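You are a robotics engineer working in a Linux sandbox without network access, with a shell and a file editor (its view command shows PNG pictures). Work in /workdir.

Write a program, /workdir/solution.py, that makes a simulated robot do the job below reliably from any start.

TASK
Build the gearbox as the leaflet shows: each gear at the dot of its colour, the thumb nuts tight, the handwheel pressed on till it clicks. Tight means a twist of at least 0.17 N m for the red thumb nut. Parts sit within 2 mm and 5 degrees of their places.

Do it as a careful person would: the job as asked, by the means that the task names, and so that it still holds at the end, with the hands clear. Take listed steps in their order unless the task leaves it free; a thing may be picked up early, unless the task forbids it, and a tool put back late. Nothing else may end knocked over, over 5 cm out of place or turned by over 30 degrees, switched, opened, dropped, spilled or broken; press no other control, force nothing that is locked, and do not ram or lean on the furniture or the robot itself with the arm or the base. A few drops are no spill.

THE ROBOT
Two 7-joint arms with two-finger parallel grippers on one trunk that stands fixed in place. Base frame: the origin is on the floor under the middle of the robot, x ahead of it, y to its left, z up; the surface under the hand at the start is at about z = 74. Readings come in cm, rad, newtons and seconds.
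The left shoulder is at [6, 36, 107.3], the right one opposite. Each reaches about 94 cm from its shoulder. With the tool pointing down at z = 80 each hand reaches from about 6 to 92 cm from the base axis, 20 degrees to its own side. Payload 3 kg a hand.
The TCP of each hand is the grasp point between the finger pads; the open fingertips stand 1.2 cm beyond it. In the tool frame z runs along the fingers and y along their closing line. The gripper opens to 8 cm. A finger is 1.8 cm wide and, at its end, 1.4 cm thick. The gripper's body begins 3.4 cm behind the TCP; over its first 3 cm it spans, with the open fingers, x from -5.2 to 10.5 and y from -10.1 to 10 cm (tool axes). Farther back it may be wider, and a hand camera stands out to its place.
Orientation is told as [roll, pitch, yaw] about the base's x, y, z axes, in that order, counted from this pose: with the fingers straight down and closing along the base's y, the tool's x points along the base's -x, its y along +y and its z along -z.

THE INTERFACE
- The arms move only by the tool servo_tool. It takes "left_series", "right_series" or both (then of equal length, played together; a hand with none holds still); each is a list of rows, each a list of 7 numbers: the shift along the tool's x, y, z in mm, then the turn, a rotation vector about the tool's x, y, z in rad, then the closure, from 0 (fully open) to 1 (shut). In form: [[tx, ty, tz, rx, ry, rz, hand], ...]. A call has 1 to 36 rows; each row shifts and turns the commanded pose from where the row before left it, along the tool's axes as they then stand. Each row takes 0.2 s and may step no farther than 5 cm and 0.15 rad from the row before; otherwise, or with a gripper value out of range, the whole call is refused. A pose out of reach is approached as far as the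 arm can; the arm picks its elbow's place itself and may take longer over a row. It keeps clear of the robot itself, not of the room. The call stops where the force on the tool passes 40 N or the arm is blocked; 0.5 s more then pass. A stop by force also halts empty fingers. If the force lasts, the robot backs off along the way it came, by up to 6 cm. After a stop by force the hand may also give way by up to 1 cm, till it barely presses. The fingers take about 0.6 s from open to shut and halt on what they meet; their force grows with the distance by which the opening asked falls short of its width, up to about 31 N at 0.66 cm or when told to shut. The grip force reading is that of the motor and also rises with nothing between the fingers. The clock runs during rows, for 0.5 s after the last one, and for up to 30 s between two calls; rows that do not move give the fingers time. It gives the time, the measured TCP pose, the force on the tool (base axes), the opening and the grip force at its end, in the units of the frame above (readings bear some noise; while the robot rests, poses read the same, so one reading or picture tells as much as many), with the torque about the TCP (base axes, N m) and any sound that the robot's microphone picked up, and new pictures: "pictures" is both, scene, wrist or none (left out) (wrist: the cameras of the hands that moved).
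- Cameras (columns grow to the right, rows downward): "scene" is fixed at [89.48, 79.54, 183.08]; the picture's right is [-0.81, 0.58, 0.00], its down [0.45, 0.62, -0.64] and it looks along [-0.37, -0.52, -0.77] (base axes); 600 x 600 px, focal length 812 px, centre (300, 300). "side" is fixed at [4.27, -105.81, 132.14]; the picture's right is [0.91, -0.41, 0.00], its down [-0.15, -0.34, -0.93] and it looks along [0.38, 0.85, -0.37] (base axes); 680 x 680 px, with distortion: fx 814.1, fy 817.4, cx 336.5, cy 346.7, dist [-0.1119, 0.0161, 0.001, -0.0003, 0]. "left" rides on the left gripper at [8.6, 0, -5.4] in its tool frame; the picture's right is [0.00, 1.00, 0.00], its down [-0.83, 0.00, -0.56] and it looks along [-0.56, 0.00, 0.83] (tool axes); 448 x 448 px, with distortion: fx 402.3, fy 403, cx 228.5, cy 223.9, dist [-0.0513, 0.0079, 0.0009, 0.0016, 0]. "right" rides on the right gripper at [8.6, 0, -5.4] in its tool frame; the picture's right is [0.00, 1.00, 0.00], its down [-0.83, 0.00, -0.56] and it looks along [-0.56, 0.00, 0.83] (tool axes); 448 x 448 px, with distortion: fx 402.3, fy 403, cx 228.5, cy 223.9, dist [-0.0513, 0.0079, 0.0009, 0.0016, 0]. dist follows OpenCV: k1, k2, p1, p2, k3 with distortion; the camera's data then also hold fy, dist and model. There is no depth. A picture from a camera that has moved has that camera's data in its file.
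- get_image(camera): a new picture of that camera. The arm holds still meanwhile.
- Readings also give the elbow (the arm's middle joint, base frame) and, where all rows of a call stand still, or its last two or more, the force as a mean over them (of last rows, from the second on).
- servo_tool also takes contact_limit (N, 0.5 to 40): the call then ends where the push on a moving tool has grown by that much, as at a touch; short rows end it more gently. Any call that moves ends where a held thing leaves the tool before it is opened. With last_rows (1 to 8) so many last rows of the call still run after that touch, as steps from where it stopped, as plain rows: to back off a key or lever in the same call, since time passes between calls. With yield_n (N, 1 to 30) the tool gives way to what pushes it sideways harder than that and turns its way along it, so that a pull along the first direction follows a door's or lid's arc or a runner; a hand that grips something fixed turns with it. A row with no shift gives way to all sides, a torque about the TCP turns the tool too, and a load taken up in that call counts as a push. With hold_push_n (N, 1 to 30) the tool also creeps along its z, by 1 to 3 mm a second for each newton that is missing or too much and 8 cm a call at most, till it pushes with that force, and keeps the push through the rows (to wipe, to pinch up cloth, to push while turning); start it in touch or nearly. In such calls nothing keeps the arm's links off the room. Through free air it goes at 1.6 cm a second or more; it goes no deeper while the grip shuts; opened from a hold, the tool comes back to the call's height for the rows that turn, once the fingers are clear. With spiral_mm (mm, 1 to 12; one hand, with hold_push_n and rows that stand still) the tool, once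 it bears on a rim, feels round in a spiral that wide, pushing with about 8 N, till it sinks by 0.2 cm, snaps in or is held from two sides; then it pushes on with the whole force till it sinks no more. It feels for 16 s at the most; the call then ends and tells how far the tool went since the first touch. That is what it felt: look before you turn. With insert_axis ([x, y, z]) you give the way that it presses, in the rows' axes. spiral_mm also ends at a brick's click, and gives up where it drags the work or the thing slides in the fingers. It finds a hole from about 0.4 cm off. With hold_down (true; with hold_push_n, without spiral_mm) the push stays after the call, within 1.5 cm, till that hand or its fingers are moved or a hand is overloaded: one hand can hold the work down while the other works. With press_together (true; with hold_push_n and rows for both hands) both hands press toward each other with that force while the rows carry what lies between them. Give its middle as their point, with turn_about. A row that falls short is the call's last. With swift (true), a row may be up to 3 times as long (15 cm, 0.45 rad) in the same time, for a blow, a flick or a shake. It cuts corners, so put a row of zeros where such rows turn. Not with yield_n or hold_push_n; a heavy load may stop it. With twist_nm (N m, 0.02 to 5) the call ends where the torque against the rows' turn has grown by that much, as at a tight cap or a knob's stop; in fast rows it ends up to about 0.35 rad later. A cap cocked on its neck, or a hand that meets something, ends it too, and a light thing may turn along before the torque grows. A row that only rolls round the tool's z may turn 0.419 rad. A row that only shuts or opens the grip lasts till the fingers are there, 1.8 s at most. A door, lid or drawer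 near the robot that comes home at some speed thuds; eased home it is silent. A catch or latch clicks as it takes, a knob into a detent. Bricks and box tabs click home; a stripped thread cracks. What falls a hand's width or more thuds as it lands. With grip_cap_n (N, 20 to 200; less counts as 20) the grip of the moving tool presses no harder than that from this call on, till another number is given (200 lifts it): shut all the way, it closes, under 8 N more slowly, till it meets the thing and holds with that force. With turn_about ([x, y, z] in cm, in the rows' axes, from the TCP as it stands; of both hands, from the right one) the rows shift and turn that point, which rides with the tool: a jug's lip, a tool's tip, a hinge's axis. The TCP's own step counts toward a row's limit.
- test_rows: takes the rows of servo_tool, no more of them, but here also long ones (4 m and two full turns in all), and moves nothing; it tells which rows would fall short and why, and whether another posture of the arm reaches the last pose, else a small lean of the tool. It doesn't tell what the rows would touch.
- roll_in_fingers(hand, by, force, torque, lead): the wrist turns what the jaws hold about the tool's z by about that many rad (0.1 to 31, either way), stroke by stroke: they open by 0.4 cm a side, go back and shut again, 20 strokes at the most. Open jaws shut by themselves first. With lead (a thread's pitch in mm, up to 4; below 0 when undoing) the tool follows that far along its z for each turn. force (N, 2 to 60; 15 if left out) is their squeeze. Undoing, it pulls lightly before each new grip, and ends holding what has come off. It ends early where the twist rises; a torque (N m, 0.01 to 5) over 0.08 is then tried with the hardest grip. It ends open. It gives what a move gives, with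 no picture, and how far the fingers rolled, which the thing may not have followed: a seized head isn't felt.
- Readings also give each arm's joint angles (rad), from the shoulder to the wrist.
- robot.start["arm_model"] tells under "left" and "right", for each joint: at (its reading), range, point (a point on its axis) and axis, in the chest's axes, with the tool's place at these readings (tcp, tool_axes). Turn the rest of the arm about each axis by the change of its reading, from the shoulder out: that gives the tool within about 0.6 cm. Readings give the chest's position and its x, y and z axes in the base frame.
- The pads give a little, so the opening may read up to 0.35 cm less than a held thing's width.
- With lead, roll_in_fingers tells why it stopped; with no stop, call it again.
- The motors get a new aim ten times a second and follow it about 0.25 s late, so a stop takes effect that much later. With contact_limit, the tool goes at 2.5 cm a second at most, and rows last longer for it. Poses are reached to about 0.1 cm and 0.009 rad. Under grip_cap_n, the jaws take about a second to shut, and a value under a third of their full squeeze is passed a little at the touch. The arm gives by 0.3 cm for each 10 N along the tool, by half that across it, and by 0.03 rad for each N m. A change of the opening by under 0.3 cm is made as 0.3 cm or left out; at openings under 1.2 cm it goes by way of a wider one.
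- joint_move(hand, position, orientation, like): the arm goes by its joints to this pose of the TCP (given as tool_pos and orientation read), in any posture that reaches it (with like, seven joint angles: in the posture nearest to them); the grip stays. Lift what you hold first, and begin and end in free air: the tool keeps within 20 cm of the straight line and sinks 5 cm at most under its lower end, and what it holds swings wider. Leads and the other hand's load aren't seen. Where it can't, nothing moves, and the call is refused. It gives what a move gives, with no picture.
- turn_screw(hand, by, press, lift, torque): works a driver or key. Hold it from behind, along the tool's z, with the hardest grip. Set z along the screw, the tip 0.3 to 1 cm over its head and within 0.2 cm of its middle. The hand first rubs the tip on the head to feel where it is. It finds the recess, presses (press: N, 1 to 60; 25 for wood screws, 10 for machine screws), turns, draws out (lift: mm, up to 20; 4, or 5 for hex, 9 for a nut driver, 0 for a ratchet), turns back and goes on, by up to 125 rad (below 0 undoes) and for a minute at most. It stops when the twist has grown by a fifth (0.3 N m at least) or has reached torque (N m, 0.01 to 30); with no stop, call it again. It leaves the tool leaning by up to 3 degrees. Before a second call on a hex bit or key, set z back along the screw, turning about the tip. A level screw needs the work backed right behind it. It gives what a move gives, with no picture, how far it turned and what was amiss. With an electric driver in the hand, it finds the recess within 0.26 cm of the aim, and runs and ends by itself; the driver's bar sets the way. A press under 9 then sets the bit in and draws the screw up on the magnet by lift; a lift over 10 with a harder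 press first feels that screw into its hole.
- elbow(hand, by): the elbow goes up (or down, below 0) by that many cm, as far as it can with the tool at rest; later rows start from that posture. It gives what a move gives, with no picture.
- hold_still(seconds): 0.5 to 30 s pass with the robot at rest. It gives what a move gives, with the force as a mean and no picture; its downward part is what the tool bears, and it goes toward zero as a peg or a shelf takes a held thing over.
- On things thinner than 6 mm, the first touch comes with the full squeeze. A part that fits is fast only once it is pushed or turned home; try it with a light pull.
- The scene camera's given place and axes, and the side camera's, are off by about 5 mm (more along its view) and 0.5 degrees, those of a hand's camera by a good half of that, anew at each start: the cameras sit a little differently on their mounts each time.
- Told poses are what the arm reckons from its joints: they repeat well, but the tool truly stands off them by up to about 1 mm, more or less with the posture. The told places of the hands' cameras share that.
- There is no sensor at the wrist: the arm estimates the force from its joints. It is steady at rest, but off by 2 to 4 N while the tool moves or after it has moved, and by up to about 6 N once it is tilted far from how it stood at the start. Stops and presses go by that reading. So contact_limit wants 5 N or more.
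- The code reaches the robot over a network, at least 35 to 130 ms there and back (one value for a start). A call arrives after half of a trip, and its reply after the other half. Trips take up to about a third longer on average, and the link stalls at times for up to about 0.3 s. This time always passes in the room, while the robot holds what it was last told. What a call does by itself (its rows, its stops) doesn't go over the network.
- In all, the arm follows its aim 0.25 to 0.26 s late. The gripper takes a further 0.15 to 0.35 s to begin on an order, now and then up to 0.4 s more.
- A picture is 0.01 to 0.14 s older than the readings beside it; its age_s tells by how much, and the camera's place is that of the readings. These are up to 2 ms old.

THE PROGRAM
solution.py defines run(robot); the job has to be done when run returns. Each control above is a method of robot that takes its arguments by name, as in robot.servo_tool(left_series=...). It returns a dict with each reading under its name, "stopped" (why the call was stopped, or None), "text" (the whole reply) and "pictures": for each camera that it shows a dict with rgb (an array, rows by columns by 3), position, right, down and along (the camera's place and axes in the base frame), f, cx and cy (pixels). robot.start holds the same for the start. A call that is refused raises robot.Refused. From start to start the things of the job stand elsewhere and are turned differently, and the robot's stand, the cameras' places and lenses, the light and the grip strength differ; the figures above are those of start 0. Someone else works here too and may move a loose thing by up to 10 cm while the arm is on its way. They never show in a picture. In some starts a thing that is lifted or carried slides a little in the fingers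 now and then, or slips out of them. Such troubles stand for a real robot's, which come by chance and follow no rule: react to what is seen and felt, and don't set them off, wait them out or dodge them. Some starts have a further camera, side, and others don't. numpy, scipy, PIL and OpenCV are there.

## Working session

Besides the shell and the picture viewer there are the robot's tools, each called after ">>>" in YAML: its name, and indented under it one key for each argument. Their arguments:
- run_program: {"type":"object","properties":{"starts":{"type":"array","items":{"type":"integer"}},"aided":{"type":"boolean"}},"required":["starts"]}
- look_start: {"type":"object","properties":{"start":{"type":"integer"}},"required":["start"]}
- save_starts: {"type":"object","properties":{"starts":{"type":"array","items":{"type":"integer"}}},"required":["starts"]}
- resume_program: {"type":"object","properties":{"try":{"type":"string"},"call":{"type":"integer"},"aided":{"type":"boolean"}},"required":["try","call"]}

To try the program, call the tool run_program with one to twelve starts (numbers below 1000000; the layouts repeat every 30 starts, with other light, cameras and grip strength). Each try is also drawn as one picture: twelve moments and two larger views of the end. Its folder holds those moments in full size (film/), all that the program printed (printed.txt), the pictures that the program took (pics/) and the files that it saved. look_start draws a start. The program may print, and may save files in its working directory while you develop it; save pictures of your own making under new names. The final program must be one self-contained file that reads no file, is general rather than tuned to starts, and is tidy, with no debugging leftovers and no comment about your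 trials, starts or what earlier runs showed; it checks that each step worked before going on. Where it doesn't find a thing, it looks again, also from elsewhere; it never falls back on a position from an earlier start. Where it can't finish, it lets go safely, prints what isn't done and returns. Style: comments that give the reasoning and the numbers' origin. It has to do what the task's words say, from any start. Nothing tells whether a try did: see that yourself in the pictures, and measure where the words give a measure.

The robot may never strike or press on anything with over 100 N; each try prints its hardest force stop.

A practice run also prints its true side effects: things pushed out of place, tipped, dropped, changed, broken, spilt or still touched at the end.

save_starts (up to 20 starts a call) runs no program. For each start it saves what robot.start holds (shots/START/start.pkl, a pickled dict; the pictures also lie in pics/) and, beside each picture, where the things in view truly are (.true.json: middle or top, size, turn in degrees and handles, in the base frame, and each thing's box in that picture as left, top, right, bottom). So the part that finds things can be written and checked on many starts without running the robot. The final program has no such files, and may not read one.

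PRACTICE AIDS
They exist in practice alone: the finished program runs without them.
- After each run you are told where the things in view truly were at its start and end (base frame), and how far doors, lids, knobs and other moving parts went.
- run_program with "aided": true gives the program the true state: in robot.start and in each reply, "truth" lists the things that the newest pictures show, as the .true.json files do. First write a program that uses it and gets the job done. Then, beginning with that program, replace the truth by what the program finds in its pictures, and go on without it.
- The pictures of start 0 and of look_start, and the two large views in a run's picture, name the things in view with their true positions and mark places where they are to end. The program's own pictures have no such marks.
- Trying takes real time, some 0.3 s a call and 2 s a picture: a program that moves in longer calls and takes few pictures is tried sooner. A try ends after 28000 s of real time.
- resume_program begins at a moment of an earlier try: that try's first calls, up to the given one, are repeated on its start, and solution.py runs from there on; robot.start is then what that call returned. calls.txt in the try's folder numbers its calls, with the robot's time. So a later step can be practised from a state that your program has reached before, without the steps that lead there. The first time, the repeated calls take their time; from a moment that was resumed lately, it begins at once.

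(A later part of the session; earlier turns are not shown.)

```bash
        costs = stretch + 2 * np.maximum(7 - room, 0) + norm(spots - near, axis=1) / 10
        return [spots[n] for n in np.argsort(costs) if room[n] > 2.5]

    def resting(self, arm):
        """The tool's pose for putting the held part on the bench, as upright as can be."""
        kind, grasp = arm.load.kind, arm.grasp
        across = grasp[:3, :3].T @ EY  # the jaws' line, in the part's frame
        spots = self.free_spots(kind.shape.radius, arm.tool[:3, 3])
        # A nut rights itself from 30 degrees, and stays on its edge from 70 to 115.
        for lean in (0, 8, 15, 22, 30, 45, 60, 75, 90, 105, 112, 125, 140, 160, 180):
            for spot in spots[:40:4]:
                cloud, options = self.cloud(spot), []
                for sign, yaw in product((1, -1), rad(np.arange(0, 360, 20))):
                    T = pose(axes=turn(UP * yaw) @ turn(across * sign * rad(lean)))
                    own = apply(T, kind.shape.cloud)
                    place = spot - np.r_[apply(T, kind.shape.middle)[:2], own[:, 2].min()]
                    tool = pose(place) @ T @ inverse(grasp)
                    if tilt_of(tool) < rad(52):
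                        cost = self.strain(arm, raised(tool, 0.1), kind.width + JAW_ROOM, cloud)
                        options.append((cost, tool))
                for cost, tool in sorted(options, key=lambda option: option[0]):
                    if cost < np.inf and self.reaches(arm, tool):
                        return tool
        raise Trouble(f"there is no place to set the {kind.name} down")

    def set_down(self, arm):
        tool = self.resting(arm)
        self.travel(arm, raised(tool, 2.5))
        before = arm.grasp
        self.regard(arm, self.look(arm))
        sunk = (tool @ before)[2, 3] - (tool @ arm.grasp)[2, 3]
        arm.move(raised(tool, sunk - 0.15), contact_limit=TOUCH)
        self.let_go(arm, arm.load.kind)
EOF
cat > src/60_job.py <<'EOF'

# ---------------------------------------------------------------- the job

PRESS = 29  # N; push fits take up to about 25, and a call is stopped at 40
LEAD = 0.1  # the studs' thread: six turns took a nut down by 0.6 cm
TRIES = 5  # for each part


class Fitter(Hands):
    """Puts the parts into their seats, one after the other."""

    def build(self):
        self.survey()
        for seat in SEATS:
            self.fill(seat)

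    def fill(self, seat):
        for _ in range(TRIES):
            try:
                arm = self.fetch(seat)
                self.mount(arm, seat)
                return
            except Trouble as trouble:
                print(f"Trying again: {trouble}.")
                self.empty_hands()
                self.take_stock()
                if self.already_in(seat):
                    return
        raise Trouble(f"the {seat.kind.name} did not go in")

    def seat_pose(self, seat):
        return self.base.pose @ pose(seat.place)

    # ------------------------------------------------------------ getting a part

    def loose(self, kind):
        return [thing for thing in self.things if thing.kind is kind and not thing.fitted]

    def search(self, kind):
        """Looks for a missing part: closely round the gearbox, then all over from elsewhere."""
        arm = min(self.arms, key=lambda arm: norm(arm.pivots[0] - self.base.middle))
        way = arm.bearing_to(self.base.middle)
        self.add_parts(kind, [self.view(arm, self.base.middle, way + rad(aside), rad(58), 28)
                              for aside in (-75, -30, 30, 75)])
        for shift in ((8, 9), (-7, -9), (16, 0)):
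            if not self.loose(kind):
                self.add_parts(kind, self.sweep(shift))
        if not self.loose(kind):
            raise Trouble(f"no {kind.name} is to be seen")

    def choose(self, seat):
        """The part and the hand that serve a seat best. Parts on the base are in the way."""
        if not self.loose(seat.kind):
            self.search(seat.kind)
        foot = self.seat_pose(seat)[:3, 3]
        parts = self.loose(seat.kind)
        parts = [part for part in parts if np.all(np.abs(
            apply(inverse(self.base.pose), part.middle)[:2]) < FLANGE.max(0))] or parts

        def guess(pair):  # a cheap first order: how far the arm is stretched or folded
            return (pair[0] is not self.working) * 8 + sum(
                abs(norm((point - pair[0].pivots[0])[:2]) - 52) for point in (pair[1].middle, foot))

        best = (np.inf, None, None)
        for arm, part in sorted(product(self.arms, parts), key=guess):
            best = min(best, (self.grasping(arm, part, seat)[0], arm, part), key=lambda b: b[0])
            if best[0] < 6:
                break
        if best[1] is None:
            return min(product(self.arms, parts), key=guess)
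        return best[1:]

    def fetch(self, seat):
        """Ends with a part held so that it can be fitted; gives the arm that has it."""
        seen = set()
        for _ in range(12):
            arm, thing = self.choose(seat)
            if (arm, thing) not in seen:
                self.inspect(arm, thing)
            cost, grasp = self.grasping(arm, thing, seat)
            if cost > DETOUR and (arm, thing) not in seen:  # the close look may change the choice
                seen.add((arm, thing))
                continue
            if grasp is None:
                raise Trouble(f"there is no room to grasp the {seat.kind.name}")
            self.pick(arm, thing, grasp)
            if self.placing(arm, arm.grasp, seat)[1] is not None:
                return arm
            self.set_down(arm)
            seen.clear()
        raise Trouble(f"the {seat.kind.name} can't be brought upright into a hand")

    # ------------------------------------------------------------ putting it in

    def aligned(self, arm, seat):
        """The tool's pose nearest to the present one with the held part in its seat."""
        yaw = heading(straightened(arm.tool @ arm.grasp, np.zeros(3))[:, 0])
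        if seat.kind is PLATE:
            yaw -= wrap(yaw - heading(self.base.pose[:, 0]), np.pi)
        return upright(self.seat_pose(seat)[:3, 3], yaw) @ inverse(arm.grasp)

    def shaft_lean(self, seat, view):
        """How far the tip of the shaft under a top bearing's seat stands off its axis."""
        if seat.kind is not BEARING or seat.place[2] < PLATE_Z:
            return np.zeros(3)
        gear_kind = next(kind for kind in GEARS if POCKETS[kind.colour] == seat.place[:2])
        tip, straight = tip_of(gear_kind), self.base.pose @ pose([*seat.place[:2], GEAR_Z])
        T = fit(tip, straight, [view], [0.2, 0.2, 0, 0, 0, 0], (10, 6, 4, 2, 2))
        return (T - straight)[:3, 3] * (match(tip, T, [view]) > 0.3)

    def sink(self, arm, goal, near):
        """Lowers the part till it bears, and feels round for the hole if that is too early."""
        arm.move(raised(goal, -0.2), contact_limit=TOUCH)
        for options in ({}, {"spiral_mm": 2.5}, {"spiral_mm": 4}):
            if arm.tool[2, 3] - goal[2, 3] > near and arm.opening > arm.load.kind.width / 2:
                arm.push(10, 4, **options)
        if arm.opening < arm.load.kind.width / 2:
            raise Trouble(f"the {arm.load.kind.name} has slipped out of the fingers")
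        return arm.tool[2, 3] - goal[2, 3] <= near

    def lower(self, arm, seat):
        """One try at taking the held part down into its seat; tells if it got there."""
        _, tool, rise = self.placing(arm, arm.grasp, seat)
        if tool is None:
            raise Trouble(f"the {seat.kind.name} has tipped in the fingers")
        self.travel(arm, raised(tool, self.hover(seat)))
        view = self.look(arm)
        self.regard(arm, view)
        self.track_gearbox(arm, [view])
        goal, lean = self.aligned(arm, seat), self.shaft_lean(seat, view)
        over = pose(lean) @ raised(goal, seat.entry + 0.35)
        if seat.kind in (YELLOW, PINION):
            # Teeth that come in from the side turn the other gear into mesh; from above
            # they would land on it. They overlap at 0.75 cm, the foot still over its bearing.
            aside = pose(self.base.pose[:3, 0] * 0.55)
            arm.move(aside @ over, aside @ raised(goal, 0.75), contact_limit=TOUCH)
            over = raised(goal, 0.75)
            arm.move(over, step=0.15)
        elif arm.move(over, contact_limit=TOUCH + 2):
            return False
        self.settle(arm, over)
        if seat.kind is BEARING and seat.entry > POCKET_DEPTH:
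            # First onto the shaft, which may lean; then with the shaft over the pocket.
            caught = pose(lean) @ raised(goal, seat.entry - 0.25)
            if not self.sink(arm, caught, 0.05):
                return False
            arm.move(raised(goal, arm.tool[2, 3] - goal[2, 3]))
        if self.sink(arm, raised(goal, rise), seat.home):
            return True
        # A bearing in the mouth of a tight pocket stays high till it is pressed.
        return seat.kind is BEARING and arm.tool[2, 3] - goal[2, 3] < POCKET_DEPTH - 0.05

    def mount(self, arm, seat):
        """Fits the held part, lets go of it and checks that it sits."""
        thing = arm.load
        for _ in range(3):
            if self.lower(arm, seat):
                break
            arm.move(raised(arm.tool, self.hover(seat)), step=1.0)
        else:
            raise Trouble(f"the {seat.kind.name} won't go down into its seat")
        if seat.kind is NUT:
            self.screw(arm, seat)
        self.let_go(arm, seat.kind)
        if seat.kind in (BEARING, WHEEL):
            self.press(arm, seat)
        if not self.sits(arm, thing, seat):
            raise Trouble(f"the {seat.kind.name} is not in its seat")

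    def press(self, arm, seat):
        """Pushes a bearing or the wheel home with the fingertips, astride its shaft."""
        top = self.seat_pose(seat)[:3, 3] + UP * (0.7 if seat.kind is BEARING else 1.25)
        goal = pose(top + UP * 1.2, tool_axes(heading(-arm.tool[:, 0])))
        arm.set_jaws(1.2)
        arm.move(raised(goal, seat.entry + 0.6))
        self.settle(arm, raised(goal, seat.entry + 0.6))
        arm.move(raised(goal, -0.2), contact_limit=TOUCH)
        arm.push(PRESS, 8)
        if arm.tool[2, 3] - goal[2, 3] > 0.22:  # on the rim: the pads drag it round
            arm.push(4)
            arm.push(PRESS, 4, spiral_mm=1.5)
        arm.move(raised(goal, HOVER + 2))
        arm.set_jaws(seat.kind.width + JAW_ROOM + 1)

    def screw(self, arm, seat):
        """Runs the held nut down, stroke by stroke, till the hardest grip can't turn it."""
        opening = 1 - (NUT.width + JAW_ROOM) / 8

        def rolling(angle, closure, follow=0.0):
            return [[0, 0, 10 * follow / 4, 0, 0, angle / 4, closure]] * 4

        def regrip(back):
            return [[0.0] * 6 + [opening], *rolling(-back, opening), [0.0] * 6 + [opening],
                    [0.0] * 6 + [1.0]]

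        stroke = rolling(STROKE, 1.0, LEAD * STROKE / 2 / np.pi) + regrip(STROKE)
        for count in range(14):
            if arm.servo(stroke * 3):
                raise Trouble("the hand was stopped while it turned a nut")
            if count >= 6:
                widths = [arm.opening]
                for _ in range(5):
                    arm.servo([[0, 0, 0, 0, 0, np.pi / 20, 1.0]])
                    widths.append(arm.opening)
                LOG('WIDTHS', count, widths)
                if np.max(widths - np.minimum.accumulate(widths)) > 0.06:
                    return
                arm.servo(regrip(np.pi / 4))
        raise Trouble("a nut keeps turning")

    def sits(self, arm, thing, seat):
        """Looks from two sides whether a part is in its seat, and if so books it as fitted."""
        kind, foot = seat.kind, self.seat_pose(seat)[:3, 3]
        thing.pose = upright(foot, heading(thing.pose[:, 0]))
        views = [self.look(arm)]
        way = heading(-arm.tool[:, 0])
        way -= np.sign(wrap(way - arm.bearing_to(foot))) * rad(55)
        views.append(self.view(arm, thing.middle, way, rad(52), 20 + kind.shape.radius, thing))
        self.track_gearbox(arm, views)
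        there = upright(self.seat_pose(seat)[:3, 3], heading(thing.pose[:, 0]))
        spread = [0.2, 0.2, 0.3, 0.03, 0.03, 0.2]
        T = polish(kind, fit(kind.shape, there, views, spread, (10, 6, 4)), views, spread)
        off = apply(T, kind.shape.middle) - apply(there, kind.shape.middle)
        LOG('SITS', kind.name, off, np.degrees(lean_of(T)).round(1), round(overlap(kind.shape, T, views), 2), round(match(kind.shape, T, views, 1.5), 2))
        thing.fitted = (match(kind.shape, T, views, 1.5) > 0.3 and norm(off[:2]) < 0.3
                        and abs(off[2]) < 0.24 and lean_of(T) < rad(7))
        if kind is PLATE:
            there = self.aligned_plate(thing, seat)
        thing.pose = there if thing.fitted else T
        return thing.fitted

    def aligned_plate(self, thing, seat):
        return self.seat_pose(seat)

    def already_in(self, seat):
        """A gear, spacer or plate that left the fingers early may have dropped into its seat."""
        foot = self.seat_pose(seat)[:3, 3]
        for thing in self.loose(seat.kind):
            if seat.kind in (*GEARS, SPACER, PLATE) and norm(thing.pose[:3, 3] - foot) < 0.6:
                return self.sits(self.working, thing, seat)
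        return False

    def empty_hands(self):
        """Sets down what a hand still holds."""
        for arm in self.arms:
            if arm.load:
                arm.set_jaws(0)
                if arm.opening < arm.load.kind.width / 2:
                    arm.load = None
                else:
                    arm.move(raised(arm.tool, max(0.0, CRUISE - arm.tool[2, 3])), step=1.0)
                    self.set_down(arm)


def run(robot):
    fitter = Fitter(robot)
    try:
        fitter.build()
        print("The gearbox is built.")
    except Trouble as trouble:
        print(f"Not done: {trouble}.")
    fitter.park(fitter.working)
EOF
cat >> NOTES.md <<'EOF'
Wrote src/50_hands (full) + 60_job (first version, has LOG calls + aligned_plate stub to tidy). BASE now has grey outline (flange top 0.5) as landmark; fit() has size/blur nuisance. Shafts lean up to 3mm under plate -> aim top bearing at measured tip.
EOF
python - <<'EOF'
s=open('dev/hooks.py').read()
s=s.replace("f=_sys._getframe(1); tag","f=_sys._getframe(2); tag").replace("grasp=self.grasp),_VIEWS)","grasp=self.grasp,base=_B[0] and _B[0].base and _B[0].base.pose),_VIEWS)")
s=s.replace("_N=[0];","_N=[0]; _B=[None];").replace("closure=a.closure,","closure=a.closure,level=a.level,").replace("a.closure,a.grasp,a.load=","a.level=d.get('level',73.93); a.closure,a.grasp,a.load=").replace("b=cls.__new__(cls);","b=_B[0]=cls.__new__(cls);")
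s=s.replace("""    st['plan']={k:v for k,v in st['plan'].items() if k!='points'} if name!='survey' else st['plan']
""","").replace("; LOG('SAVED',name)","; LOG('SAVED',name)")
s+='''
def _wrap(cls,name,after):
    f=getattr(cls,name)
    def g(self,*a,**k):
        _B[0]=self; pre=dict(base=self.base and self.base.pose,grasp=[x.grasp for x in self.arms],t=_tm.process_time()); r=f(self,*a,**k); after(self,pre,r,*a,**k); return r
    setattr(cls,name,g)
def _deg(T): return np.degrees(turn_of(T[:3,:3])).round(1)
def _r(x): return np.round(x,2)
_wrap(Fitter,'survey',lambda b,p,r:(LIST(b),LOG('LEVELS',[a.level for a in b.arms],'leaflet',b.leaflet and _r((inverse(b.base.pose)@b.leaflet.pose)[:3,3])),SAVE(b,'survey')))
_wrap(Fitter,'take_stock',lambda b,p,r:LOG('STOCK',[(k.name,len(b.loose(k))) for k in KINDS],_r(b.base.pose[:3,3]-p['base'][:3,3])))
_wrap(Fitter,'fill',lambda b,p,r,s:(LOG('FILLED',SEATS.index(s),s.kind.name,'cpu %.0f'%(_tm.process_time()-p['t'])),SAVE(b,str(SEATS.index(s)))))
_wrap(Fitter,'inspect',lambda b,p,r,a,t:LOG('INSPECT',a.name,t.kind.name,_r(t.middle),'lean %.0f'%np.degrees(lean_of(t.pose))))
_wrap(Fitter,'pick',lambda b,p,r,a,t,g:LOG('PICKED',a.name,t.kind.name,'pitch %.0f'%np.degrees(tilt_of(g)),_r(apply(g,UP*t.kind.hold)),a.opening))
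_wrap(Fitter,'set_down',lambda b,p,r,a:LOG('SETDOWN',a.name,_r(a.tool[:3,3]),'lean %.0f'%np.degrees(lean_of(a.tool@a.grasp))))
_wrap(Fitter,'regard',lambda b,p,r,a,v:LOG('REGARD',_r(apply(a.grasp,UP*a.load.kind.hold)),'by',_r(apply(a.grasp,UP*a.load.kind.hold)-apply(p['grasp'][b.arms.index(a)],UP*a.load.kind.hold)),_deg(a.grasp@inverse(p['grasp'][b.arms.index(a)])),'like %.2f'%likeness(a.load.kind,v.tool@a.grasp,[v])))
_wrap(Fitter,'track_gearbox',lambda b,p,r,a,v:LOG('TRACK',_r(b.base.pose[:3,3]-p['base'][:3,3]),_deg(b.base.pose@inverse(p['base']))[2]))
_wrap(Fitter,'shaft_lean',lambda b,p,r,s,v:r.any() and LOG('LEAN',_r(r)))
_wrap(Fitter,'sink',lambda b,p,r,a,g,n:LOG('SINK',a.load.kind.name,r,_r(a.tool[:3,3]-g[:3,3])))
_print=print
def print(*a,**k):
    _print(*a,**k)
    if 'file' not in k: LOG('PRINT',*a)
'''
open('dev/hooks.py','w').write(s)
s=open('dev/D.py').read()
s=s.replace("d['load'],d['grasp'];","d['load'],d['grasp']; v.base=d.get('base');").replace("np.set_printoptions(precision=3,suppress=True,linewidth=170)","np.set_printoptions(precision=3,suppress=True,linewidth=170); LOG=print")
open('dev/D.py','w').write(s)
EOF
echo "" > dev/x_all.py; python dev/build.py dev/x_all.py; python -c "
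import py_compile; py_compile.compile('solution.py',doraise=True)"; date
```

```text
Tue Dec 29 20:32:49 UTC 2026
```

>>> run_program:
  starts: [0,1,5,9]

```text
start 0: the program ran to its end; ended at 663 s after 470 calls; force stops 1, the hardest at 40 N; side effects: gb lid is still touched; picture: runs/016_start0/film.png
truly, at the start (base frame, cm): gearbox base middle [62.8, 5.8, 77.3], turned 90.0 degrees; orange pinion middle [46.1, 47.1, 76.9], turned -65.0 degrees; yellow double gear middle [60.8, 43.7, 76.4], turned 93.0 degrees; blue output gear middle [64.6, 28.2, 76.4], turned 32.0 degrees; ball bearing middle [40.4, 35.5, 76.4], turned -86.0 degrees; ball bearing middle [40.8, 30.1, 76.4], turned -86.0 degrees; ball bearing middle [41.2, 24.7, 76.4], turned -86.0 degrees; ball bearing middle [35.0, 35.1, 76.4], turned -86.0 degrees; ball bearing middle [35.4, 29.7, 76.4], turned -86.0 degrees; ball bearing middle [35.8, 24.3, 76.4], turned -86.0 degrees; white spacer middle [46.8, -28.2, 75.6], turned 173.0 degrees; white spacer middle [34.0, -12.9, 75.6], turned 138.0 degrees; white spacer middle [37.9, -17.5, 75.6], turned 160.0 degrees; white spacer middle [57.8, -26.1, 77.0], turned -140.0 degrees; teal top plate middle [44.5, 12.9, 75.3], turned -169.0 degrees; red thumb nut middle [66.9, -8.8, 74.7], turned 89.0 degrees
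truly, at the end (base frame, cm): gearbox base middle [62.2, 6.1, 77.3], turned 91.0 degrees; orange pinion middle [62.4, 2.3, 78.5], turned -106.0 degrees; yellow double gear middle [62.3, 6.1, 77.9], turned 58.0 degrees; blue output gear middle [62.2, 10.0, 77.9], turned 22.0 degrees; ball bearing middle [40.4, 35.5, 76.4], turned -86.0 degrees; ball bearing middle [62.4, 2.2, 75.8], turned -132.0 degrees; ball bearing middle [62.3, 6.1, 75.9], turned -99.0 degrees; ball bearing middle [35.0, 35.1, 76.4], turned -86.0 degrees; ball bearing middle [35.4, 29.7, 76.4], turned -86.0 degrees; ball bearing middle [62.2, 10.0, 75.8], turned -131.0 degrees; white spacer middle [65.2, -1.6, 77.5], turned 76.0 degrees; white spacer middle [59.4, 13.8, 77.5], turned 161.0 degrees; white spacer middle [64.7, 14.0, 77.5], turned -77.0 degrees; white spacer middle [59.8, -1.8, 77.5], turned -123.0 degrees; teal top plate middle [36.0, -52.0, 106.8], turned -180.0 degrees; red thumb nut middle [66.9, -8.8, 74.7], turned 89.0 degrees
Trying again: the jaws shut to 1.06 cm, which is not the blue gear.
Trying again: the gearbox is not where it was.
Trying again: the gearbox is not where it was.
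Not done: there is no place to set the top plate down.

start 1: the program ran to its end; ended at 793 s after 545 calls; force stops 0; side effects: none; picture: runs/016_start1/film.png
truly, at the start (base frame, cm): gearbox base middle [48.5, -4.7, 77.3], turned -86.0 degrees; orange pinion middle [62.6, -12.0, 76.9], turned 144.0 degrees; yellow double gear middle [50.5, 21.4, 77.1], turned -93.0 degrees; blue output gear middle [59.9, 20.0, 76.4], turned 112.0 degrees; ball bearing middle [36.3, 25.5, 76.4], turned -86.0 degrees; ball bearing middle [36.7, 20.2, 76.4], turned -86.0 degrees; ball bearing middle [37.1, 14.8, 76.4], turned -86.0 degrees; ball bearing middle [30.9, 25.1, 76.4], turned -86.0 degrees; ball bearing middle [31.3, 19.7, 76.4], turned -86.0 degrees; ball bearing middle [31.8, 14.4, 76.4], turned -86.0 degrees; white spacer middle [36.2, -39.3, 75.6], turned 0.0 degrees; white spacer middle [27.5, -9.9, 75.6], turned 172.0 degrees; white spacer middle [59.2, -30.1, 77.0], turned 30.0 degrees; white spacer middle [58.3, -17.1, 75.6], turned 148.0 degrees; teal top plate middle [35.2, -6.0, 75.7], turned -96.0 degrees; red thumb nut middle [43.4, -20.1, 74.7], turned -40.0 degrees
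truly, at the end (base frame, cm): gearbox base middle [48.1, -4.6, 77.3], turned -87.0 degrees; orange pinion middle [48.0, -0.7, 78.5], turned -163.0 degrees; yellow double gear middle [48.1, -4.6, 77.9], turned -122.0 degrees; blue output gear middle [48.3, -8.5, 77.9], turned 176.0 degrees; ball bearing middle [36.3, 25.5, 76.4], turned -86.0 degrees; ball bearing middle [48.0, -0.8, 75.8], turned -131.0 degrees; ball bearing middle [48.3, -8.5, 75.8], turned -111.0 degrees; ball bearing middle [30.9, 25.1, 76.4], turned -86.0 degrees; ball bearing middle [31.3, 19.7, 76.4], turned -86.0 degrees; ball bearing middle [48.1, -4.6, 75.8], turned -115.0 degrees; white spacer middle [45.1, 3.1, 77.5], turned 34.0 degrees; white spacer middle [50.5, 3.3, 77.5], turned 144.0 degrees; white spacer middle [51.2, -12.2, 77.5], turned 95.0 degrees; white spacer middle [45.8, -12.6, 77.5], turned 179.0 degrees; teal top plate middle [48.1, -4.6, 79.4], turned -88.0 degrees; red thumb nut middle [43.4, -20.1, 74.7], turned -40.0 degrees
Trying again: the blue gear has moved.
Trying again: the jaws shut to 1.05 cm, which is not the yellow gear.
Trying again: there is no room to grasp the yellow gear.
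Trying again: the top plate did not come up with the hand.
Trying again: the gearbox is not where it was.
Not done: there is no place to set the top plate down.

start 5: the program ran to its end; ended at 913 s after 652 calls; force stops 5, the hardest at 40 N; side effects: none; picture: runs/016_start5/film.png
truly, at the start (base frame, cm): gearbox base middle [56.0, 2.3, 77.3], turned -95.0 degrees; orange pinion middle [39.0, 21.2, 76.9], turned 49.0 degrees; yellow double gear middle [66.5, 26.5, 76.4], turned -92.0 degrees; blue output gear middle [56.1, 23.5, 76.3], turned -109.0 degrees; ball bearing middle [46.0, 38.8, 76.4], turned -96.0 degrees; ball bearing middle [45.4, 33.5, 76.4], turned -96.0 degrees; ball bearing middle [44.8, 28.1, 76.4], turned -96.0 degrees; ball bearing middle [40.6, 39.4, 76.4], turned -96.0 degrees; ball bearing middle [40.0, 34.1, 76.4], turned -96.0 degrees; ball bearing middle [39.5, 28.7, 76.4], turned -96.0 degrees; white spacer middle [47.3, -8.2, 75.6], turned -174.0 degrees; white spacer middle [39.4, -8.6, 75.6], turned 154.0 degrees; white spacer middle [67.0, -9.6, 75.6], turned -71.0 degrees; white spacer middle [38.0, -28.8, 75.6], turned -145.0 degrees; teal top plate middle [43.0, 4.6, 75.7], turned -89.0 degrees; red thumb nut middle [54.4, -15.3, 76.1], turned 139.0 degrees
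truly, at the end (base frame, cm): gearbox base middle [54.2, 2.9, 77.3], turned -88.0 degrees; orange pinion middle [39.0, 21.2, 76.9], turned 49.0 degrees; yellow double gear middle [60.4, 19.4, 76.0], turned -83.0 degrees; blue output gear middle [54.4, -0.9, 77.9], turned -64.0 degrees; ball bearing middle [54.3, 2.9, 75.8], turned -128.0 degrees; ball bearing middle [54.4, -0.9, 75.8], turned -149.0 degrees; ball bearing middle [44.8, 28.1, 76.4], turned -96.0 degrees; ball bearing middle [40.6, 39.4, 76.4], turned -96.0 degrees; ball bearing middle [40.0, 34.1, 76.4], turned -96.0 degrees; ball bearing middle [54.1, 6.8, 75.8], turned -141.0 degrees; white spacer middle [47.3, -8.2, 75.6], turned -174.0 degrees; white spacer middle [39.4, -8.6, 75.6], turned 154.0 degrees; white spacer middle [67.0, -9.6, 75.6], turned -71.0 degrees; white spacer middle [38.0, -28.8, 75.6], turned -145.0 degrees; teal top plate middle [43.0, 4.6, 75.7], turned -89.0 degrees; red thumb nut middle [54.4, -15.3, 76.1], turned 139.0 degrees
Trying again: the jaws shut to 1.05 cm, which is not the blue gear.
Trying again: the jaws shut to 1.05 cm, which is not the blue gear.
Trying again: the jaws shut to 1.05 cm, which is not the blue gear.
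Trying again: the jaws shut to 1.05 cm, which is not the blue gear.
Trying again: the jaws shut to 1.05 cm, which is not the yellow gear.
Trying again: the jaws shut to 1.05 cm, which is not the yellow gear.
Trying again: the jaws shut to 1.05 cm, which is not the yellow gear.
Trying again: the jaws shut to 1.05 cm, which is not the yellow gear.
Trying again: the yellow gear has moved.
Not done: the yellow gear did not go in.

start 9: the program ran to its end; ended at 749 s after 549 calls; force stops 0; side effects: gb lid is still touched; picture: runs/016_start9/film.png
truly, at the start (base frame, cm): gearbox base middle [62.7, 2.0, 77.3], turned -1.0 degrees; orange pinion middle [74.6, 13.4, 76.9], turned 156.0 degrees; yellow double gear middle [76.0, 39.7, 76.4], turned -26.0 degrees; blue output gear middle [63.3, 22.1, 77.1], turned -87.0 degrees; ball bearing middle [52.2, 38.6, 76.4], turned -82.0 degrees; ball bearing middle [52.9, 33.3, 76.4], turned -82.0 degrees; ball bearing middle [53.6, 27.9, 76.4], turned -82.0 degrees; ball bearing middle [46.8, 37.9, 76.4], turned -82.0 degrees; ball bearing middle [47.5, 32.5, 76.4], turned -82.0 degrees; ball bearing middle [48.3, 27.2, 76.4], turned -82.0 degrees; white spacer middle [36.7, -1.1, 75.6], turned 95.0 degrees; white spacer middle [69.8, -21.4, 75.6], turned 47.0 degrees; white spacer middle [43.9, -27.5, 75.6], turned 3.0 degrees; white spacer middle [40.8, -22.0, 75.6], turned 105.0 degrees; teal top plate middle [44.7, 12.5, 75.7], turned -84.0 degrees; red thumb nut middle [58.7, -15.7, 76.1], turned -90.0 degrees
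truly, at the end (base frame, cm): gearbox base middle [62.7, 2.0, 77.3], turned -1.0 degrees; orange pinion middle [58.9, 2.0, 78.5], turned 139.0 degrees; yellow double gear middle [62.8, 1.9, 77.9], turned -66.0 degrees; blue output gear middle [66.6, 1.9, 77.9], turned -94.0 degrees; ball bearing middle [52.2, 38.6, 76.4], turned -82.0 degrees; ball bearing middle [52.9, 33.3, 76.4], turned -82.0 degrees; ball bearing middle [62.8, 1.9, 75.8], turned -80.0 degrees; ball bearing middle [46.8, 37.9, 76.4], turned -82.0 degrees; ball bearing middle [58.9, 2.0, 75.8], turned -51.0 degrees; ball bearing middle [66.6, 1.9, 75.9], turned -37.0 degrees; white spacer middle [70.6, 4.6, 77.5], turned 165.0 degrees; white spacer middle [55.0, -0.6, 77.5], turned 45.0 degrees; white spacer middle [54.9, 4.8, 77.5], turned 33.0 degrees; white spacer middle [70.5, -0.9, 77.5], turned 134.0 degrees; teal top plate middle [36.0, -52.1, 107.0], turned 180.0 degrees; red thumb nut middle [58.7, -15.7, 76.1], turned -90.0 degrees
Trying again: the jaws shut to 1.04 cm, which is not the blue gear.
Trying again: the jaws shut to 1.04 cm, which is not the blue gear.
Trying again: the gearbox is not where it was.
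Trying again: the gearbox is not where it was.
Not done: there is no place to set the top plate down.
```

```bash
cd /workdir && cat > dev/lg <<'EOF'
#!/bin/bash
# dev/lg run [pattern] : summary lines of a log
grep -vE "^\[[0-9]+\]  |SAVED|THING" /workdir/runs/$1/log.txt | grep -E "${2:-.}" | cut -c1-170
EOF
cat > dev/calls <<'EOF'
#!/bin/bash
# dev/calls run from to
awk -v a=$2 -v b=$3 '{n=substr($1,2)+0; if(n>=a&&n<=b) print}' /workdir/runs/$1/log.txt | grep -v SAVED | sed -E "s/'insert_axis': \[[^]]*\],? ?//; s/ T \[[^]]*\]//; s/ +/ /g; s/contact_limit/cl/; s/hold_push_n/hp/; s/stopped in row ([0-9]+) \([a-z ]*\):/STOP\1/; s/the force on the tool changed by as much as was asked.*/touch/" | cut -c1-${4:-190}
EOF
chmod +x dev/lg dev/calls; dev/lg 016_start5 | head -50; grep -n "40 N\|passed\|overload" runs/016_start5/log.txt runs/016_start0/log.txt | cut -c1-330 | head -4
```

```text
[73] LEVELS [np.float64(74.04140963939423), np.float64(74.00622517623194)] leaflet [ -2.35 -16.42   0.26]
[77] INSPECT left bearing [45.33 33.47 76.44] lean 0
[85] REGARD [-0.02 -0.01  0.99] by [-0.   -0.01 -0.02] [0.2 0.  2.1] like 0.93
[85] PICKED left bearing pitch 6 [0.   0.   0.97] 2.04
[89] REGARD [-0.02 -0.01  0.97] by [-0.    0.   -0.01] [-0.   0.  -0.1] like 0.90
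[89] TRACK [0.   0.01 0.  ] -0.0
[94] SINK bearing False [-0.14  0.02  0.35]
[97] REGARD [-0.06 -0.01  0.9 ] by [-0.05  0.   -0.07] [-0.  -4.6  1.8] like 0.90
[97] TRACK [-0.14  0.14 -0.  ] -0.5
[104] SINK bearing False [ 0.05 -0.04  0.33]
[115] TRACK [-0.01 -0.01  0.  ] 0.1
[115] SITS bearing [ 0.01  -0.082 -0.08 ] 0.8 0.94 0.98
[115] FILLED 0 bearing cpu 3
[119] INSPECT left bearing [45.93 38.83 76.39] lean 0
[127] REGARD [-0.04 -0.01  0.91] by [ 0.   -0.01 -0.06] [0.  0.  1.5] like 0.94
[127] PICKED left bearing pitch 0 [0.   0.   0.97] 2.04
[131] REGARD [-0.04 -0.01  0.89] by [ 0.   -0.   -0.02] [ 0.  -0.   3.3] like 0.90
[131] TRACK [0.02 0.   0.  ] 0.0
[136] SINK bearing False [-0.46  0.77  0.28]
[149] TRACK [-0.47  0.78  0.  ] 1.7
[149] SITS bearing [ 0.038 -0.017 -0.088] 0.6 0.91 0.96
[149] FILLED 1 bearing cpu 2
[153] INSPECT left bearing [39.42 28.71 76.38] lean 0
[161] REGARD [-0.06 -0.01  0.94] by [ 0.01 -0.01 -0.04] [ 0.   0.  -1.1] like 0.94
[161] PICKED left bearing pitch 0 [0.   0.   0.97] 2.04
[165] REGARD [-0.05 -0.01  0.93] by [ 0.01  0.   -0.02] [ 0.   0.  -1.2] like 0.91
[165] TRACK [-0.04 -0.   -0.  ] -0.1
[170] SINK bearing False [-1.51 -0.31  0.27]
[184] TRACK [-1.11 -0.29 -0.  ] 5.3
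[184] SITS bearing [ 0.009 -0.    -0.026] 0.6 0.93 0.99
[184] FILLED 2 bearing cpu 5
[188] INSPECT left blue gear [56.12 23.52 76.31] lean 21
[196] PRINT Trying again: the jaws shut to 1.05 cm, which is not the blue gear.
[233] STOCK [('bearing', 3), ('blue gear', 1), ('yellow gear', 1), ('orange pinion', 1), ('spacer', 4), ('top plate', 1), ('thumb nut', 4), ('handwheel', 1)] [0. 0. 0.]
[238] INSPECT left blue gear [56.11 23.49 76.29] lean 21
[246] PRINT Trying again: the jaws shut to 1.05 cm, which is not the blue gear.
[283] STOCK [('bearing', 3), ('blue gear', 1), ('yellow gear', 1), ('orange pinion', 1), ('spacer', 4), ('top plate', 1), ('thumb nut', 4), ('handwheel', 1)] [0. 0. 0.]
[288] INSPECT left blue gear [56.21 23.46 76.27] lean 21
[296] PRINT Trying again: the jaws shut to 1.05 cm, which is not the blue gear.
[333] STOCK [('bearing', 3), ('blue gear', 1), ('yellow gear', 1), ('orange pinion', 1), ('spacer', 4), ('top plate', 1), ('thumb nut', 4), ('handwheel', 1)] [0. 0. 0.]
[338] INSPECT left blue gear [56.2  23.46 76.29] lean 21
[346] PRINT Trying again: the jaws shut to 1.05 cm, which is not the blue gear.
[383] STOCK [('bearing', 3), ('blue gear', 1), ('yellow gear', 1), ('orange pinion', 1), ('spacer', 4), ('top plate', 1), ('thumb nut', 4), ('handwheel', 1)] [0. 0. 0.]
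[388] INSPECT left blue gear [56.22 23.45 76.28] lean 21
[396] REGARD [ 0.01 -0.02  0.48] by [ 0.   -0.02 -0.07] [-2.1  1.3 -0.4] like 0.94
[396] PICKED left blue gear pitch 0 [-0.   -0.    0.55] 0.99
[400] REGARD [ 0.01 -0.02  0.49] by [0.01 0.   0.01] [0.  0.  0.2] like 0.91
[400] TRACK [-0.  0.  0.] 0.1
[402] SINK blue gear True [ 0.01 -0.02 -0.05]
[407] TRACK [ 0.01 -0.   -0.  ] -0.1
runs/016_start5/log.txt:124:[93]     servo l 4 {'hold_push_n': 10, 'insert_axis': [0.10082837072956799, -0.001989806342213775, 0.9949018445689715], 'spiral_mm': 2.5} t 127.7 p [55.46, -1.28, 77.43] [0.002, -0.113, -1.489] F [0.0, -1.8, 0.7] T [0.36, 0.1, 0.02] w 2.04 43.0 the left tool went since the first touch: [-0.26, 0.12, 0
runs/016_start5/log.txt:125:[94]     servo l 4 {'hold_push_n': 10, 'insert_axis': [0.1127596706562612, -0.0019872432566687484, 0.993620303505182], 'spiral_mm': 4} t 129.3 p [55.52, -1.36, 77.36] [0.0, -0.112, -1.487] F [-0.2, 0.8, 2.1] T [0.11, -0.03, -0.13] w 2.04 43.8 the left tool went since the first touch: [-0.1, 0.0, 0.01]
runs/016_start5/log.txt:127:[95]     servo l 7  t 131.8 p [55.5, -1.35, 83.31] [0.0, -0.113, -1.489] F [2.0, -0.4, 0.3] T [0.24, 0.31, -0.14] w 2.04 43.3 stops so far: 2, the hardest at 40 N
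runs/016_start5/log.txt:128:[96]     joint l 0  t 132.7 p [55.71, -1.37, 83.08] [0.004, -0.106, -1.489] F [0.4, -1.9, 1.3] T [0.28, 0.1, -0.07] w 2.04 43.0 stops so far: 2, the hardest at 40 N
```

```bash
cd /workdir && wc -l src/*.py dev/*.py
```

```text
    93 src/00_head.py
   197 src/10_shapes.py
   284 src/20_view.py
   188 src/25_find.py
   133 src/30_arm.py
   224 src/40_bench.py
   231 src/50_hands.py
   262 src/60_job.py
   102 dev/D.py
     5 dev/build.py
    46 dev/cal0.py
    65 dev/hooks.py
    32 dev/lib0.py
    89 dev/lib1.py
    27 dev/meas.py
    15 dev/mont.py
     7 dev/show.py
    13 dev/t.py
    25 dev/x1.py
    18 dev/x2.py
    36 dev/x3.py
    30 dev/x4.py
    15 dev/x5.py
    10 dev/x6.py
     1 dev/x_all.py
     6 dev/x_survey.py
  2154 total
```

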